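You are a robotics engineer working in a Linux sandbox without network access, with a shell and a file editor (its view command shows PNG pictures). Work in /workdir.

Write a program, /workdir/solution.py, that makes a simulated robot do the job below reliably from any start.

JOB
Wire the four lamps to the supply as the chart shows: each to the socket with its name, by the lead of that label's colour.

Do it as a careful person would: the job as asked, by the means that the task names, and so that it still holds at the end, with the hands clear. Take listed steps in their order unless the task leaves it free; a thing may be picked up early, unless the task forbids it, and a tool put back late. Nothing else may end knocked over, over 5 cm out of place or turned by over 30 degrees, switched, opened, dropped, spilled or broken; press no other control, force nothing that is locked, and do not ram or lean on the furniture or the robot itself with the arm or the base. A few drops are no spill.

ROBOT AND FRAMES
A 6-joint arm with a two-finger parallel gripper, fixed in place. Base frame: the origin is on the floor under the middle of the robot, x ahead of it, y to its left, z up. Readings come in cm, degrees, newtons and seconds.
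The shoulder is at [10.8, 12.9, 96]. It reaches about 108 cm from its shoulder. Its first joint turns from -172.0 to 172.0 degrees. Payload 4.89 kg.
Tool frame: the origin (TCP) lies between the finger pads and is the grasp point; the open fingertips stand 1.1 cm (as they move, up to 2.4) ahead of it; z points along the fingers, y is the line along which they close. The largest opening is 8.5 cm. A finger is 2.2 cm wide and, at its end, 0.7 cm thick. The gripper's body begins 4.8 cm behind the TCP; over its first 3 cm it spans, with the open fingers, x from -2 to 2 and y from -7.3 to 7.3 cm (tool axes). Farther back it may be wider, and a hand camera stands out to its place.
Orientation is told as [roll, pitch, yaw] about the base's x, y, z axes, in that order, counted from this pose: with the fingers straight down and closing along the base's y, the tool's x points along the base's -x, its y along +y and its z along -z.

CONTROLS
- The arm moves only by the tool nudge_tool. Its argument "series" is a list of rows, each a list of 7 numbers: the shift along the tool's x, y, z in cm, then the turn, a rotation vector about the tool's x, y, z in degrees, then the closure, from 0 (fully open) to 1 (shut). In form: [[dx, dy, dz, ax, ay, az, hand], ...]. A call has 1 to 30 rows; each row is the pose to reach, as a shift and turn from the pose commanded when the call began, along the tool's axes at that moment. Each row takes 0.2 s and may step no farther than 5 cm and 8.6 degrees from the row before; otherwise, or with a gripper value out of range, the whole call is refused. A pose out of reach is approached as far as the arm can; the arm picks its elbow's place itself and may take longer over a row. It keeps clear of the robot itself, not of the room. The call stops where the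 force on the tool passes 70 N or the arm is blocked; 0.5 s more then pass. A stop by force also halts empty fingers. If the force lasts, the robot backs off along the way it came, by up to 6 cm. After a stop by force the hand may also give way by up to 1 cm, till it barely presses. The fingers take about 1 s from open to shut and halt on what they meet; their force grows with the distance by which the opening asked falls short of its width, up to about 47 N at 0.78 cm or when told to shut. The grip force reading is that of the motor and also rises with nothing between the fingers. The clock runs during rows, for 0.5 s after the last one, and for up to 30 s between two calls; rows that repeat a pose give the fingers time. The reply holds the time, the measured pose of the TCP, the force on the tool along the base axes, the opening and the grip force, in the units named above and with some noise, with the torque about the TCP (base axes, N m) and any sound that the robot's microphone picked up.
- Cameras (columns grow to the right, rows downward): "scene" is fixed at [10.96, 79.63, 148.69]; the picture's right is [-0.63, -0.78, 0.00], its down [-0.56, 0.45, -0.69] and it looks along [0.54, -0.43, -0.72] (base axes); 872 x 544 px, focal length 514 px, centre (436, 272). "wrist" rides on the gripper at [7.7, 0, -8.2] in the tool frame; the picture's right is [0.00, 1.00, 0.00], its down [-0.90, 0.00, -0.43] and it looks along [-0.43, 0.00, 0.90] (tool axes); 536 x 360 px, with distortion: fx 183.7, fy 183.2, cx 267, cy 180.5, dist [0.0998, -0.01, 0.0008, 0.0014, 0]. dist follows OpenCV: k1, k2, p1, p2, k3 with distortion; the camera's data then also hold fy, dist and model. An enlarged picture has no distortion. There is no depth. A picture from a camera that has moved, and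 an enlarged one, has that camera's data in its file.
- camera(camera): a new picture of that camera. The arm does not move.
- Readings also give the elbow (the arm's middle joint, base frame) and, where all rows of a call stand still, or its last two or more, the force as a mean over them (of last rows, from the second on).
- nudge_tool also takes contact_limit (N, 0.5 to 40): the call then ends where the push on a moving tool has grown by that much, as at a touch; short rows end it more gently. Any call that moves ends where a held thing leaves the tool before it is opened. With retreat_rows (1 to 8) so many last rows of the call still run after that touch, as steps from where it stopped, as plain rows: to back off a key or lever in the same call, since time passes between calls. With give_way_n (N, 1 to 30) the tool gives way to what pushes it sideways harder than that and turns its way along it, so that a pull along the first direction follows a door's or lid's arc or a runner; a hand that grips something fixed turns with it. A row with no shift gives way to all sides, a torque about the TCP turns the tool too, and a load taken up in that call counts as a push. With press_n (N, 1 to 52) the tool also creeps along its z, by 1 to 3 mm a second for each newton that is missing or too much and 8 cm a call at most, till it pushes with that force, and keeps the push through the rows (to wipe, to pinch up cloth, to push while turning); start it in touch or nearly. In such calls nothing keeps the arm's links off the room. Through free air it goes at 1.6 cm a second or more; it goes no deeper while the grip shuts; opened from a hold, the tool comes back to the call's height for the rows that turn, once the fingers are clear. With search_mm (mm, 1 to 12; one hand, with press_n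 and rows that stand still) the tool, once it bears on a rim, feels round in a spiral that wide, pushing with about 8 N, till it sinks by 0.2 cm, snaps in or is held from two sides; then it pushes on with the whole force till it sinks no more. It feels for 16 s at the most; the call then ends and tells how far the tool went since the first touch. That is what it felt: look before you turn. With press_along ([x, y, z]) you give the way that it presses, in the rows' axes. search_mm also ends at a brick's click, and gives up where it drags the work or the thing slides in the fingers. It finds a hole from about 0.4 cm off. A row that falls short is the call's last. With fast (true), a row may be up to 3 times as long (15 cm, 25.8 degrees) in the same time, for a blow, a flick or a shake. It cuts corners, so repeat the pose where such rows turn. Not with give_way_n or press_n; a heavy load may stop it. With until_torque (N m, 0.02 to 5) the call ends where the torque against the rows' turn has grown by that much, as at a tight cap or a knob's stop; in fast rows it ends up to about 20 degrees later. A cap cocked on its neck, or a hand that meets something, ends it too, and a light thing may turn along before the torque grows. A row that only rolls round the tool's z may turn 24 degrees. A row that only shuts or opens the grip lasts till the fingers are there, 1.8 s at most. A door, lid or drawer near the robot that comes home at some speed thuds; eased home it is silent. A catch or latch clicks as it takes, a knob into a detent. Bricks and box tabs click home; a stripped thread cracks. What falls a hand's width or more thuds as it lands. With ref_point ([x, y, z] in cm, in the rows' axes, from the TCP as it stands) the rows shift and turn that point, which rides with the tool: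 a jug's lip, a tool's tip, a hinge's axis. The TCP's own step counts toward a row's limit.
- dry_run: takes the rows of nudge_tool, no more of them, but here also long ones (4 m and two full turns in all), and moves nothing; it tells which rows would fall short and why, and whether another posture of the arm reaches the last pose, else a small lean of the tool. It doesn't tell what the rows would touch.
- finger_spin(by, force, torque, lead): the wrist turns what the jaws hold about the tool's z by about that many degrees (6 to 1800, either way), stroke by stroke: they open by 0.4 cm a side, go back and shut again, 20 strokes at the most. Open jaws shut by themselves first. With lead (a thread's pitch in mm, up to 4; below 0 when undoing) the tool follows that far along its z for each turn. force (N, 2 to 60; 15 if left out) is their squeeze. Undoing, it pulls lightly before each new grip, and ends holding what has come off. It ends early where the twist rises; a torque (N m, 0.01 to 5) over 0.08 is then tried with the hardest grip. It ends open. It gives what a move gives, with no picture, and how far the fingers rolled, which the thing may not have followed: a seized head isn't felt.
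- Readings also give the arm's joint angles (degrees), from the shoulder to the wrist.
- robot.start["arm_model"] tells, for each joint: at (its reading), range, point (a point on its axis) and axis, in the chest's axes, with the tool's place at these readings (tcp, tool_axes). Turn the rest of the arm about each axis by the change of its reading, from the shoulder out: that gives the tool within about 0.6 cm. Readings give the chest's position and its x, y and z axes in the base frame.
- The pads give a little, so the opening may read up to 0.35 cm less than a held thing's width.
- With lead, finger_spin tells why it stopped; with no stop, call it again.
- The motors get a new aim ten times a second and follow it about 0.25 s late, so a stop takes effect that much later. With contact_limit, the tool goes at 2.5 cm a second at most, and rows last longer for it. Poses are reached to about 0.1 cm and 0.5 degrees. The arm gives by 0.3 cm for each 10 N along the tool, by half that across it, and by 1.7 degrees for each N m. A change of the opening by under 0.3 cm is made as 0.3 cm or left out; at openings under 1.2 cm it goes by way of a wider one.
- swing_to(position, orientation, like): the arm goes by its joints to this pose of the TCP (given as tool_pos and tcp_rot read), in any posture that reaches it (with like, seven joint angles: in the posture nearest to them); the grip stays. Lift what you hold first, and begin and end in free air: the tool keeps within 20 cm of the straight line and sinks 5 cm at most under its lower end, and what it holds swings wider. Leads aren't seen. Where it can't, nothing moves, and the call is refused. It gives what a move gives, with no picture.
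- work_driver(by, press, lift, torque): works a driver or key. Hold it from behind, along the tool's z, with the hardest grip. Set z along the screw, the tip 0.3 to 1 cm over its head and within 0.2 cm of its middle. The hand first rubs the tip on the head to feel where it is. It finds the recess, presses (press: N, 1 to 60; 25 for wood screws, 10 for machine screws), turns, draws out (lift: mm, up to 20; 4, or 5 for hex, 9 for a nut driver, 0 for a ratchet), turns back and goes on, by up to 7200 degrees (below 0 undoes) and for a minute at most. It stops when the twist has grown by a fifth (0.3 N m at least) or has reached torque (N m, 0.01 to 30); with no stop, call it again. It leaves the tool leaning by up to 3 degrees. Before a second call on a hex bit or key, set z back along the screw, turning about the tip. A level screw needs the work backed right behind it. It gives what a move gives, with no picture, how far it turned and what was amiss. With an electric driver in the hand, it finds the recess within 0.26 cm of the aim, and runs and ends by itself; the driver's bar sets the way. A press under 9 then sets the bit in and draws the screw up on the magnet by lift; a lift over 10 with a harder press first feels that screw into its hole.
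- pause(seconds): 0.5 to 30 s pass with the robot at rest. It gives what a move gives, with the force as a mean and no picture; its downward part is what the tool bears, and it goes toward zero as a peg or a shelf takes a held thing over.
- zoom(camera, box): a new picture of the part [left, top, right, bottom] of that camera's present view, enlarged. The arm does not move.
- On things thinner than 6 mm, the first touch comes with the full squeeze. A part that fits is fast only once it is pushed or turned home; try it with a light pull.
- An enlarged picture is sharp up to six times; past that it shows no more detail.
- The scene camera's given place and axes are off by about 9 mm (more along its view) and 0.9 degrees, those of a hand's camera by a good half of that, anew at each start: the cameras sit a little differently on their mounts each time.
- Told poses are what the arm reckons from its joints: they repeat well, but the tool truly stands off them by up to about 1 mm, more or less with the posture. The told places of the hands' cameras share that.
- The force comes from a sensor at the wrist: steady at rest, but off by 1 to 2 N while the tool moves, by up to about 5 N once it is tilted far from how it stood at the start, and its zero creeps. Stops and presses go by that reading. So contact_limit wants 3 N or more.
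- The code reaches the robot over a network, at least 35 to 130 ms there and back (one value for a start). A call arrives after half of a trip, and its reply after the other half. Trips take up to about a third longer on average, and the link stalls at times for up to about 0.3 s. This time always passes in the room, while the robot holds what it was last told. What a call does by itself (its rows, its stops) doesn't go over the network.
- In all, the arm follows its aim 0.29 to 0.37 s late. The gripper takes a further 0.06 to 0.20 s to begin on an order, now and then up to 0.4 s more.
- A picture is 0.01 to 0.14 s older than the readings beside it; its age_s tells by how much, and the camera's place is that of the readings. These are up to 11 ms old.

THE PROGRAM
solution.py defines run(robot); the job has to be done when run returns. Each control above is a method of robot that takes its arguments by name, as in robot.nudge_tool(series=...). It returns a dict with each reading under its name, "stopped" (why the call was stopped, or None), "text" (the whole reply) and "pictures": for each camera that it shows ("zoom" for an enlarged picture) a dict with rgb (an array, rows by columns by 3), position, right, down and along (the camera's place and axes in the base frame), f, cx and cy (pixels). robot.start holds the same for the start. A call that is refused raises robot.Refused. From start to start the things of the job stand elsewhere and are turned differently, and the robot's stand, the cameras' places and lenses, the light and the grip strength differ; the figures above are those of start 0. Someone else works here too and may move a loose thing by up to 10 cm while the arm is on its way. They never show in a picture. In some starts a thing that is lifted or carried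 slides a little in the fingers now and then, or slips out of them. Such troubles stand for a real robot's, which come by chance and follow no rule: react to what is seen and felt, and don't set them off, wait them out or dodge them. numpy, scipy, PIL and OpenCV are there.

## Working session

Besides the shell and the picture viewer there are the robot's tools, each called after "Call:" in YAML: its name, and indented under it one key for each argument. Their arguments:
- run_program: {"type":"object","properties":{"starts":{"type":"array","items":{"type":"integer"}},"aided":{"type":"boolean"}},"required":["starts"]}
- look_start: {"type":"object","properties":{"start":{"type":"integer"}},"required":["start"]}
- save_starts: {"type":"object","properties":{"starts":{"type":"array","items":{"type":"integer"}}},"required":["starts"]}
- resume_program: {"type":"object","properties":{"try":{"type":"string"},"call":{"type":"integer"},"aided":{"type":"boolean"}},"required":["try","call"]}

Start 0 reads:
t: 0.0
tool_pos: [62.41, -6.84, 100.35]
tcp_rot: [0.0, 0.0, -0.1]
contact_force: [0.0, 0.0, 0.0]
wrist_torque: [0.0, 0.0, 0.0]
grip_width: 8.53
gripper_force: 0.1
joint angles: [-20.6, 11.2, 0.0, 98.4, 109.6, 90.0, -20.5]
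elbow: [13.99, -2.3, 137.7]
chest position: [0.01, 0.01, 96.01]
chest axes: [[1.0, 0.0, 0.0], [0.0, 1.0, 0.0], [0.0, 0.0, 1.0]]
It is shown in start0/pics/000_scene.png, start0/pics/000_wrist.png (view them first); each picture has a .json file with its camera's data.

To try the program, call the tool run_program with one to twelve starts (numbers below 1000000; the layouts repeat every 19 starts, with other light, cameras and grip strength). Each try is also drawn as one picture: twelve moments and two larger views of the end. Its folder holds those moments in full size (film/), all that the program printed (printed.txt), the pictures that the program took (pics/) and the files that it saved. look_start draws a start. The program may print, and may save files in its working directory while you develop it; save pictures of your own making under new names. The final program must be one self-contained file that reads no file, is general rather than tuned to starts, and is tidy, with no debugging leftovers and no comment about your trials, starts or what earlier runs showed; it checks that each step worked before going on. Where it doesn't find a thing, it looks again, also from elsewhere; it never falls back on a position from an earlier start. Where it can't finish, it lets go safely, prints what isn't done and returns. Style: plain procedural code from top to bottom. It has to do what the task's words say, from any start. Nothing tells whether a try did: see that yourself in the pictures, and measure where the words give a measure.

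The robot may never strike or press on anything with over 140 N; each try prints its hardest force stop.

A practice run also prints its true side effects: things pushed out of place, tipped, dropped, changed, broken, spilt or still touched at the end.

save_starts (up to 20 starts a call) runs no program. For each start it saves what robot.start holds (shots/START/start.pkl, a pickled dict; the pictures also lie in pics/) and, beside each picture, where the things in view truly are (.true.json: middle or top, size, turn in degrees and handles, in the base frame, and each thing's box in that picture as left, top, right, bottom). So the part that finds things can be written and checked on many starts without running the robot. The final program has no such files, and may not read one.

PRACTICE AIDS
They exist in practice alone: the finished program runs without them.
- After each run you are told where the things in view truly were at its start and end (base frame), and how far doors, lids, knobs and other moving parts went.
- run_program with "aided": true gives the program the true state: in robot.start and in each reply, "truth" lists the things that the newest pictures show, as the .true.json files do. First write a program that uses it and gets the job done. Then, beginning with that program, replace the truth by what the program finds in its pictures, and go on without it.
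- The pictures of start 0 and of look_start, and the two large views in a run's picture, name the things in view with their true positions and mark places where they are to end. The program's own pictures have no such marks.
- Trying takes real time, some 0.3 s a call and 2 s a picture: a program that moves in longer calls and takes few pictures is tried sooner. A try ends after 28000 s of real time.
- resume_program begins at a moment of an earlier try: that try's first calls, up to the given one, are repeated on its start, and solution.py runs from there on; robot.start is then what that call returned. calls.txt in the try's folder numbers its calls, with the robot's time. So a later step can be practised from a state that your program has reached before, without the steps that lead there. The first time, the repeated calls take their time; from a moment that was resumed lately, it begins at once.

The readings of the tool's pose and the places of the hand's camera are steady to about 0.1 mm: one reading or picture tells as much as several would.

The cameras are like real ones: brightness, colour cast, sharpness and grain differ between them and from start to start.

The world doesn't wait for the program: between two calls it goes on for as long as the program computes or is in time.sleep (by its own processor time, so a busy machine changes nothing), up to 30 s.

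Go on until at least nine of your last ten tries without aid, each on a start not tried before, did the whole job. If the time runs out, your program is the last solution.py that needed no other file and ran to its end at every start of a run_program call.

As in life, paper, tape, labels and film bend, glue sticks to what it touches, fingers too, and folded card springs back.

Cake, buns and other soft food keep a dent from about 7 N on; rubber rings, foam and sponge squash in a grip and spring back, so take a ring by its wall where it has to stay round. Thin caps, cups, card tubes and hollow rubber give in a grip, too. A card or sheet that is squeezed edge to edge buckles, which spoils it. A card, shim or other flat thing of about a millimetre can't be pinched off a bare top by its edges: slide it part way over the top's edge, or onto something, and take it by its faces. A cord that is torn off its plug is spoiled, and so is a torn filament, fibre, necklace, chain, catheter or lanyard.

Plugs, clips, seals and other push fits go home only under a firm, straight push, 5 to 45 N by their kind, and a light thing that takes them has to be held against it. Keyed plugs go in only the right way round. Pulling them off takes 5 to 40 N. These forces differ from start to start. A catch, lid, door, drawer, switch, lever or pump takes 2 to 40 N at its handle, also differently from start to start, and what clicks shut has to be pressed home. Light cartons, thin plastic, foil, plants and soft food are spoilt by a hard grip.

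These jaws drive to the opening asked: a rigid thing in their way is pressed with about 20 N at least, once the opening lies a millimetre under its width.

```bash
cd /workdir; ls -laR . | head -50; cat start0/pics/*.json; nproc; free -g; python3 -c "import numpy, scipy, cv2, PIL; print(numpy.__version__, scipy.__version__, cv2.__version__, PIL.__version__)"; python3 --version; pip list 2>/dev/null
```

```text
.:
total 16
drwxr-xr-x  4 agent agent 4096 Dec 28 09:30 .
drwxr-xr-x 22 root  root  4096 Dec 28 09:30 ..
drwxr-xr-x  2 agent agent 4096 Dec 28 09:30 pics
drwxr-xr-x  3 agent agent 4096 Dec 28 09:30 start0

./pics:
total 8
drwxr-xr-x 2 agent agent 4096 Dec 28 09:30 .
drwxr-xr-x 4 agent agent 4096 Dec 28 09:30 ..

./start0:
total 12
drwxr-xr-x 3 agent agent 4096 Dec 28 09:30 .
drwxr-xr-x 4 agent agent 4096 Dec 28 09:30 ..
drwxr-xr-x 2 agent agent 4096 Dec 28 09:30 pics

./start0/pics:
total 1012
drwxr-xr-x 2 agent agent   4096 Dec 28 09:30 .
drwxr-xr-x 3 agent agent   4096 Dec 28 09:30 ..
-rw-r--r-- 1 agent agent    195 Jan  1  1970 000_scene.json
-rw-r--r-- 1 agent agent 763301 Jan  1  1970 000_scene.png
-rw-r--r-- 1 agent agent    271 Jan  1  1970 000_wrist.json
-rw-r--r-- 1 agent agent 250769 Jan  1  1970 000_wrist.png
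{"position": [10.96, 79.63, 148.69], "right": [-0.628, -0.7782, 0.0], "down": [-0.5634, 0.4546, -0.6898], "along": [0.5368, -0.4332, -0.724], "f": 514.4, "cx": 436.0, "cy": 272.0, "age_s": 0.081}{"position": [54.67, -6.73, 108.58], "right": [0.0014, 1.0, -0.0004], "down": [0.9022, -0.0012, 0.4313], "along": [0.4313, -0.0009, -0.9022], "f": 183.7, "cx": 267.0, "cy": 180.5, "fy": 183.2, "dist": [0.0998, -0.01, 0.0008, 0.0014, 0], "model": "radial", "age_s": 0.089}2
               total        used        free      shared  buff/cache   available
Mem:               3           0           3           0           0           3
Swap:              0           0           0
2.3.5 1.16.1 4.12.0 12.3.0
Python 3.13.15
```

View /workdir/start0/pics/000_scene.png

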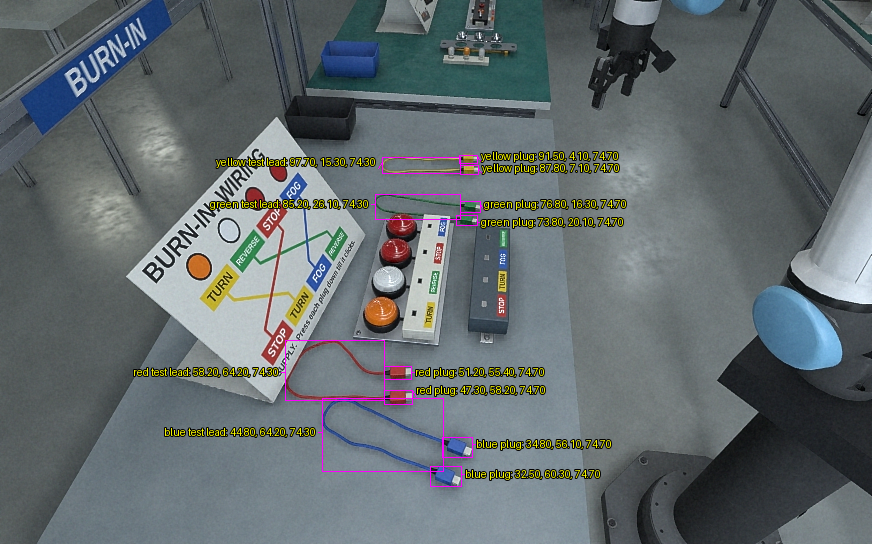

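View /workdir/start0/pics/000_wrist.png

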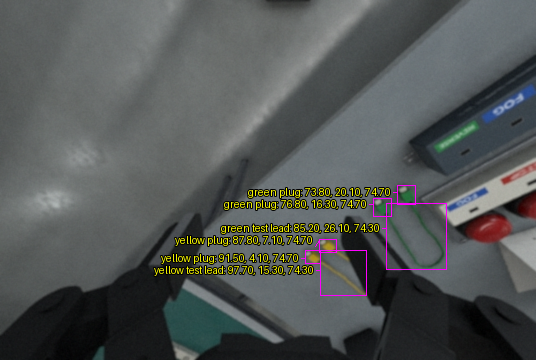

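Call:
save_starts:
  starts: [0,1,2,3,4,5,6,7,8,9,10,11,12,13,14,15,16,17,18]

```text
shots/0: start.pkl, pics/000_scene.true.json, pics/000_wrist.true.json
shots/1: start.pkl, pics/000_scene.true.json, pics/000_wrist.true.json
shots/2: start.pkl, pics/000_scene.true.json, pics/000_wrist.true.json
shots/3: start.pkl, pics/000_scene.true.json, pics/000_wrist.true.json
shots/4: start.pkl, pics/000_scene.true.json, pics/000_wrist.true.json
shots/5: start.pkl, pics/000_scene.true.json, pics/000_wrist.true.json
shots/6: start.pkl, pics/000_scene.true.json, pics/000_wrist.true.json
shots/7: start.pkl, pics/000_scene.true.json, pics/000_wrist.true.json
shots/8: start.pkl, pics/000_scene.true.json, pics/000_wrist.true.json
shots/9: start.pkl, pics/000_scene.true.json, pics/000_wrist.true.json
shots/10: start.pkl, pics/000_scene.true.json, pics/000_wrist.true.json
shots/11: start.pkl, pics/000_scene.true.json, pics/000_wrist.true.json
shots/12: start.pkl, pics/000_scene.true.json, pics/000_wrist.true.json
shots/13: start.pkl, pics/000_scene.true.json, pics/000_wrist.true.json
shots/14: start.pkl, pics/000_scene.true.json, pics/000_wrist.true.json
shots/15: start.pkl, pics/000_scene.true.json, pics/000_wrist.true.json
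shots/16: start.pkl, pics/000_scene.true.json, pics/000_wrist.true.json
shots/17: start.pkl, pics/000_scene.true.json, pics/000_wrist.true.json
shots/18: start.pkl, pics/000_scene.true.json, pics/000_wrist.true.json
```

Call:
look_start:
  start: 1

```text
t: 0.0
tool_pos: [29.57, 36.74, 99.36]
tcp_rot: [0.0, 0.0, 0.0]
contact_force: [0.0, 0.0, 0.0]
wrist_torque: [0.0, 0.0, 0.0]
grip_width: 8.53
gripper_force: 0.1
joint angles: [39.4, -6.5, 0.0, 118.5, 112.0, 90.0, 39.4]
elbow: [1.78, -2.5, 138.19]
chest position: [-0.01, -0.01, 95.99]
chest axes: [[1.0, 0.0004, 0.0], [-0.0004, 1.0, 0.0], [0.0, 0.0, 1.0]]
pictures: runs/002_start1/pics/000_scene.png, runs/002_start1/pics/000_wrist.png
```

```bash
cd /workdir; ls -R shots/0 runs; cat shots/0/pics/000_scene.true.json; echo; python3 -c "
import pickle
s=pickle.load(open('shots/0/start.pkl','rb'))
for k,v in s.items():
    if k!='pictures': print(k,':',v)
for k,v in s['pictures'].items():
    print(k,{a:(b if a!='rgb' else b.shape) for a,b in v.items()})
"
```

```text
runs:
002_start1

runs/002_start1:
pics

runs/002_start1/pics:
000_scene.json
000_scene.png
000_wrist.json
000_wrist.png

shots/0:
pics
start.pkl

shots/0/pics:
000_scene.json
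000_scene.png
000_scene.true.json
000_wrist.json
000_wrist.png
000_wrist.true.json
{"time_s": 0.0, "things": [{"name": "blue test lead", "centre": [44.8, 64.2, 74.3], "corners": [[51.4, 69.9, 74.2], [34.4, 61.3, 74.7], [36.6, 57.1, 74.7], [53.2, 66.1, 74.2]], "top_z": 74.7, "box": [322, 398, 443, 471]}, {"name": "blue plug", "centre": [32.5, 60.3, 74.7], "size": [1.8, 1.4, 4.6], "yaw": -62.0, "tilt": 90, "foot_top_z": [74.0, 75.4], "box": [430, 466, 461, 486]}, {"name": "blue plug", "centre": [34.8, 56.1, 74.7], "size": [1.8, 1.4, 4.6], "yaw": -62.0, "tilt": 90, "foot_top_z": [74.0, 75.4], "box": [442, 437, 472, 457]}, {"name": "red test lead", "centre": [58.2, 64.2, 74.3], "corners": [[65.4, 65.4, 74.2], [60.3, 71.4, 74.2], [48.5, 59.9, 74.7], [52.4, 57.1, 74.7]], "top_z": 74.7, "box": [285, 340, 384, 400]}, {"name": "red plug", "centre": [47.3, 58.2, 74.7], "size": [1.8, 1.4, 4.6], "yaw": -36.0, "tilt": 90, "foot_top_z": [74.0, 75.4], "box": [384, 390, 412, 404]}, {"name": "red plug", "centre": [51.2, 55.4, 74.7], "size": [1.8, 1.4, 4.6], "yaw": -36.0, "tilt": 90, "foot_top_z": [74.0, 75.4], "box": [384, 366, 411, 379]}, {"name": "green test lead", "centre": [85.2, 26.1, 74.3], "corners": [[90.7, 32.7, 74.2], [75.4, 21.4, 74.7], [78.4, 17.7, 74.7], [93.4, 30.0, 74.2]], "top_z": 74.7, "box": [375, 194, 460, 219]}, {"name": "green plug", "centre": [73.8, 20.1, 74.7], "size": [1.8, 1.4, 4.6], "yaw": -51.0, "tilt": 90, "foot_top_z": [74.0, 75.4], "box": [456, 215, 477, 225]}, {"name": "green plug", "centre": [76.8, 16.3, 74.7], "size": [1.8, 1.4, 4.6], "yaw": -51.0, "tilt": 90, "foot_top_z": [74.0, 75.4], "box": [460, 201, 480, 212]}, {"name": "yellow test lead", "centre": [97.7, 15.3, 74.3], "corners": [[104.4, 20.7, 74.2], [101.2, 23.3, 74.2], [89.2, 8.7, 74.7], [92.8, 5.7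, 74.7]], "top_z": 74.7, "box": [382, 157, 460, 173]}, {"name": "yellow plug", "centre": [87.8, 7.1, 74.7], "size": [1.8, 1.4, 4.6], "yaw": -40.0, "tilt": 90, "foot_top_z": [74.0, 75.4], "box": [460, 165, 478, 174]}, {"name": "yellow plug", "centre": [91.5, 4.1, 74.7], "size": [1.8, 1.4, 4.6], "yaw": -40.0, "tilt": 90, "foot_top_z": [74.0, 75.4], "box": [459, 155, 477, 163]}]}
stopped : None
text : t: 0.0
tool_pos: [62.41, -6.84, 100.35]
tcp_rot: [0.0, 0.0, -0.1]
contact_force: [0.0, 0.0, 0.0]
wrist_torque: [0.0, 0.0, 0.0]
grip_width: 8.53
gripper_force: 0.1
joint angles: [-20.6, 11.2, 0.0, 98.4, 109.6, 90.0, -20.5]
elbow: [13.99, -2.3, 137.7]
chest position: [0.01, 0.01, 96.01]
chest axes: [[1.0, 0.0, 0.0], [0.0, 1.0, 0.0], [0.0, 0.0, 1.0]]
t : 0.0
tool_pos : [62.41, -6.84, 100.35]
tcp_rot : [0.0, 0.0, -0.1]
contact_force : [0.0, 0.0, 0.0]
wrist_torque : [0.0, 0.0, 0.0]
grip_width : 8.53
gripper_force : 0.1
joint angles : [-20.6, 11.2, 0.0, 98.4, 109.6, 90.0, -20.5]
elbow : [13.99, -2.3, 137.7]
chest position : [0.01, 0.01, 96.01]
chest axes : [[1.0, 0.0, 0.0], [0.0, 1.0, 0.0], [0.0, 0.0, 1.0]]
arm_model : {'at': [-20.57, 11.24, 0.0, 98.35, 109.62, 89.97, -20.5], 'range': [[-170.0, 170.0], [-95.0, 112.0], [0.0, 0.0], [2.0, 164.0], [-66.0, 273.0], [-170.0, 170.0], [-175.0, 175.0]], 'point': [[6.0, 0.0, 0.0], [10.85, 12.92, 0.0], [10.85, 12.92, 0.0], [14.0, -2.25, 41.69], [48.58, -15.23, 28.54], [53.04, -3.34, 28.54], [62.41, -6.85, 18.55]], 'axis': [[0.0, 0.0, 1.0], [0.3514, 0.9362, 0.0], [0.0, 0.0, 0.0], [0.3514, 0.9362, 0.0], [-0.3514, -0.9362, 0.0], [-0.9362, 0.3514, -0.0005], [0.0006, 0.0003, -1.0]], 'slides': [False, False, False, False, False, False, False], 'tcp': [62.42, -6.85, 4.34], 'tool_axes': [[-1.0, 0.0011, -0.0006], [0.0011, 1.0, 0.0003], [0.0006, 0.0003,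 -1.0]]}
scene {'position': array([ 10.96,  79.63, 148.69]), 'right': array([-0.628 , -0.7782,  0.    ]), 'down': array([-0.5634,  0.4546, -0.6898]), 'along': array([ 0.5368, -0.4332, -0.724 ]), 'f': 514.4, 'cx': 436.0, 'cy': 272.0, 'age_s': 0.081, 'rgb': (544, 872, 3)}
wrist {'position': array([ 54.67,  -6.73, 108.58]), 'right': array([ 1.4e-03,  1.0e+00, -4.0e-04]), 'down': array([ 0.9022, -0.0012,  0.4313]), 'along': array([ 4.313e-01, -9.000e-04, -9.022e-01]), 'f': 183.7, 'cx': 267.0, 'cy': 180.5, 'fy': 183.2, 'dist': array([ 0.0998, -0.01  ,  0.0008,  0.0014,  0.    ]), 'model': 'radial', 'age_s': 0.089, 'rgb': (360, 536, 3)}
```

View /workdir/runs/002_start1/pics/000_scene.png

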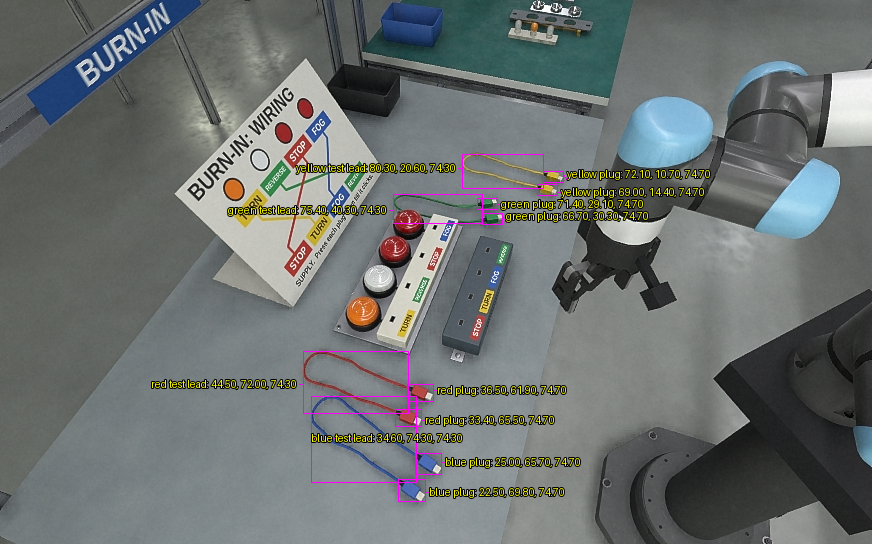

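```bash
cd /workdir; mkdir -p dev; cat > dev/mont.py <<'E'
import pickle, numpy as np, cv2
ims=[]
for i in range(19):
    s=pickle.load(open(f'shots/{i}/start.pkl','rb'))
    im=s['pictures']['scene']['rgb'].copy()
    cv2.putText(im,str(i),(10,40),0,1.4,(255,255,0),3)
    ims.append(im)
    p=s['pictures']['scene']; w=s['pictures']['wrist']
    print(i,s['tool_pos'],s['tcp_rot'],s['chest position'],p['position'],p['along'],p['f'],im.shape,w['f'],w['dist'],w['rgb'].shape)
ims.append(np.zeros_like(ims[0]))
for k in range(5):
    g=ims[4*k:4*k+4]
    m=np.vstack([np.hstack(g[:2]),np.hstack(g[2:])])
    cv2.imwrite(f'dev/m{k}.png',m[:,:,::-1])
E
python3 dev/mont.py
```

```text
0 [62.41, -6.84, 100.35] [0.0, 0.0, -0.1] [0.01, 0.01, 96.01] [ 10.96  79.63 148.69] [ 0.5368 -0.4332 -0.724 ] 514.4 (544, 872, 3) 183.7 [ 0.0998 -0.01    0.0008  0.0014  0.    ] (360, 536, 3)
1 [29.57, 36.74, 99.36] [0.0, 0.0, 0.0] [-0.01, -0.01, 95.99] [  2.29  74.68 160.2 ] [ 0.5245 -0.2548 -0.8124] 505.3 (544, 872, 3) 183.7 [ 0.0998 -0.01    0.0008  0.0014  0.    ] (360, 536, 3)
2 [22.73, 39.53, 101.58] [-0.1, 0.0, 0.0] [0.01, 0.0, 96.01] [ 82.14 -14.51 161.41] [-0.288   0.5359 -0.7936] 524.3 (544, 872, 3) 183.7 [ 0.0998 -0.01    0.0008  0.0014  0.    ] (360, 536, 3)
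3 [30.69, 37.48, 103.26] [0.0, 0.0, 0.1] [0.0, -0.01, 96.03] [120.5  -13.67 137.68] [-0.5747  0.5361 -0.6183] 546.2 (544, 872, 3) 183.7 [ 0.0998 -0.01    0.0008  0.0014  0.    ] (360, 536, 3)
4 [40.76, 46.04, 108.66] [0.0, 0.0, 0.1] [0.0, 0.01, 96.0] [-36.32  49.69 111.06] [ 0.9565 -0.0037 -0.2918] 719.0 (544, 872, 3) 183.7 [ 0.0998 -0.01    0.0008  0.0014  0.    ] (360, 536, 3)
5 [55.85, 4.66, 107.55] [0.0, 0.0, 0.0] [0.01, -0.01, 96.01] [-18.54  60.72 136.68] [ 0.8017 -0.1524 -0.5779] 643.7 (544, 872, 3) 183.7 [ 0.0998 -0.01    0.0008  0.0014  0.    ] (360, 536, 3)
6 [48.64, 27.1, 105.59] [-0.1, 0.2, 0.0] [0.0, -0.0, 96.0] [-16.57  74.68 137.65] [ 0.7639 -0.1981 -0.6141] 584.4 (544, 872, 3) 183.7 [ 0.0998 -0.01    0.0008  0.0014  0.    ] (360, 536, 3)
7 [26.27, 46.26, 108.86] [0.0, 0.0, 0.0] [0.01, -0.0, 96.01] [ 67.22 -19.6  160.9 ] [-0.123   0.5529 -0.8241] 530.5 (544, 872, 3) 183.7 [ 0.0998 -0.01    0.0008  0.0014  0.    ] (360, 536, 3)
8 [50.59, 24.11, 99.79] [0.0, 0.0, -0.1] [0.01, 0.01, 96.01] [-15.32  63.56 137.49] [ 0.7819 -0.0733 -0.6191] 599.6 (544, 872, 3) 183.7 [ 0.0998 -0.01    0.0008  0.0014  0.    ] (360, 536, 3)
9 [47.13, 24.53, 100.47] [0.0, 0.1, -0.1] [-0.02, 0.01, 96.0] [-12.48  50.29 137.89] [ 0.7744 -0.0476 -0.6309] 579.8 (544, 872, 3) 183.7 [ 0.0998 -0.01    0.0008  0.0014  0.    ] (360, 536, 3)
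10 [42.99, 18.45, 106.85] [0.0, 0.0, 0.1] [0.0, 0.01, 96.0] [-15.22  25.01 145.31] [ 0.7599  0.269  -0.5918] 747.3 (544, 872, 3) 183.7 [ 0.0998 -0.01    0.0008  0.0014  0.    ] (360, 536, 3)
11 [33.6, 29.06, 105.49] [0.0, 0.0, 0.0] [-0.0, 0.0, 96.03] [ 56.78 -42.75 136.17] [ 0.0605  0.8271 -0.5588] 706.9 (544, 872, 3) 183.7 [ 0.0998 -0.01    0.0008  0.0014  0.    ] (360, 536, 3)
12 [43.3, -3.09, 102.63] [-0.2, 0.0, -0.1] [-0.0, -0.02, 95.99] [ 73.13 -32.02 191.34] [-0.1226  0.5915 -0.7969] 747.3 (544, 872, 3) 183.7 [ 0.0998 -0.01    0.0008  0.0014  0.    ] (360, 536, 3)
13 [52.74, 18.99, 107.47] [-0.1, 0.0, -0.1] [0.01, -0.02, 96.02] [ 11.55  54.34 158.29] [ 0.5656 -0.102  -0.8183] 516.9 (544, 872, 3) 183.7 [ 0.0998 -0.01    0.0008  0.0014  0.    ] (360, 536, 3)
14 [54.46, 13.37, 103.85] [0.0, 0.0, 0.1] [0.0, 0.01, 96.0] [ 48.46 -28.78 117.93] [ 0.1223  0.9207 -0.3707] 747.3 (544, 872, 3) 183.7 [ 0.0998 -0.01    0.0008  0.0014  0.    ] (360, 536, 3)
15 [60.88, 5.48, 103.68] [-0.1, 0.0, 0.1] [-0.01, 0.0, 96.0] [ 97.75 -29.25 143.27] [-0.3228  0.6843 -0.6538] 569.8 (544, 872, 3) 183.7 [ 0.0998 -0.01    0.0008  0.0014  0.    ] (360, 536, 3)
16 [48.59, 23.11, 105.16] [0.0, 0.0, 0.0] [0.0, 0.0, 96.02] [ 67.33 -33.25 139.83] [-0.0355  0.791  -0.6108] 646.0 (544, 872, 3) 183.7 [ 0.0998 -0.01    0.0008  0.0014  0.    ] (360, 536, 3)
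17 [51.24, 25.29, 105.34] [0.0, 0.0, 0.0] [0.0, 0.0, 96.02] [128.15 -41.22 154.76] [-0.5523  0.6164 -0.5612] 747.3 (544, 872, 3) 183.7 [ 0.0998 -0.01    0.0008  0.0014  0.    ] (360, 536, 3)
18 [15.93, 52.93, 104.76] [0.0, 0.0, 0.0] [-0.01, 0.02, 96.0] [ 50.49  -4.8  155.64] [ 0.0465  0.6035 -0.796 ] 564.9 (544, 872, 3) 183.7 [ 0.0998 -0.01    0.0008  0.0014  0.    ] (360, 536, 3)
```

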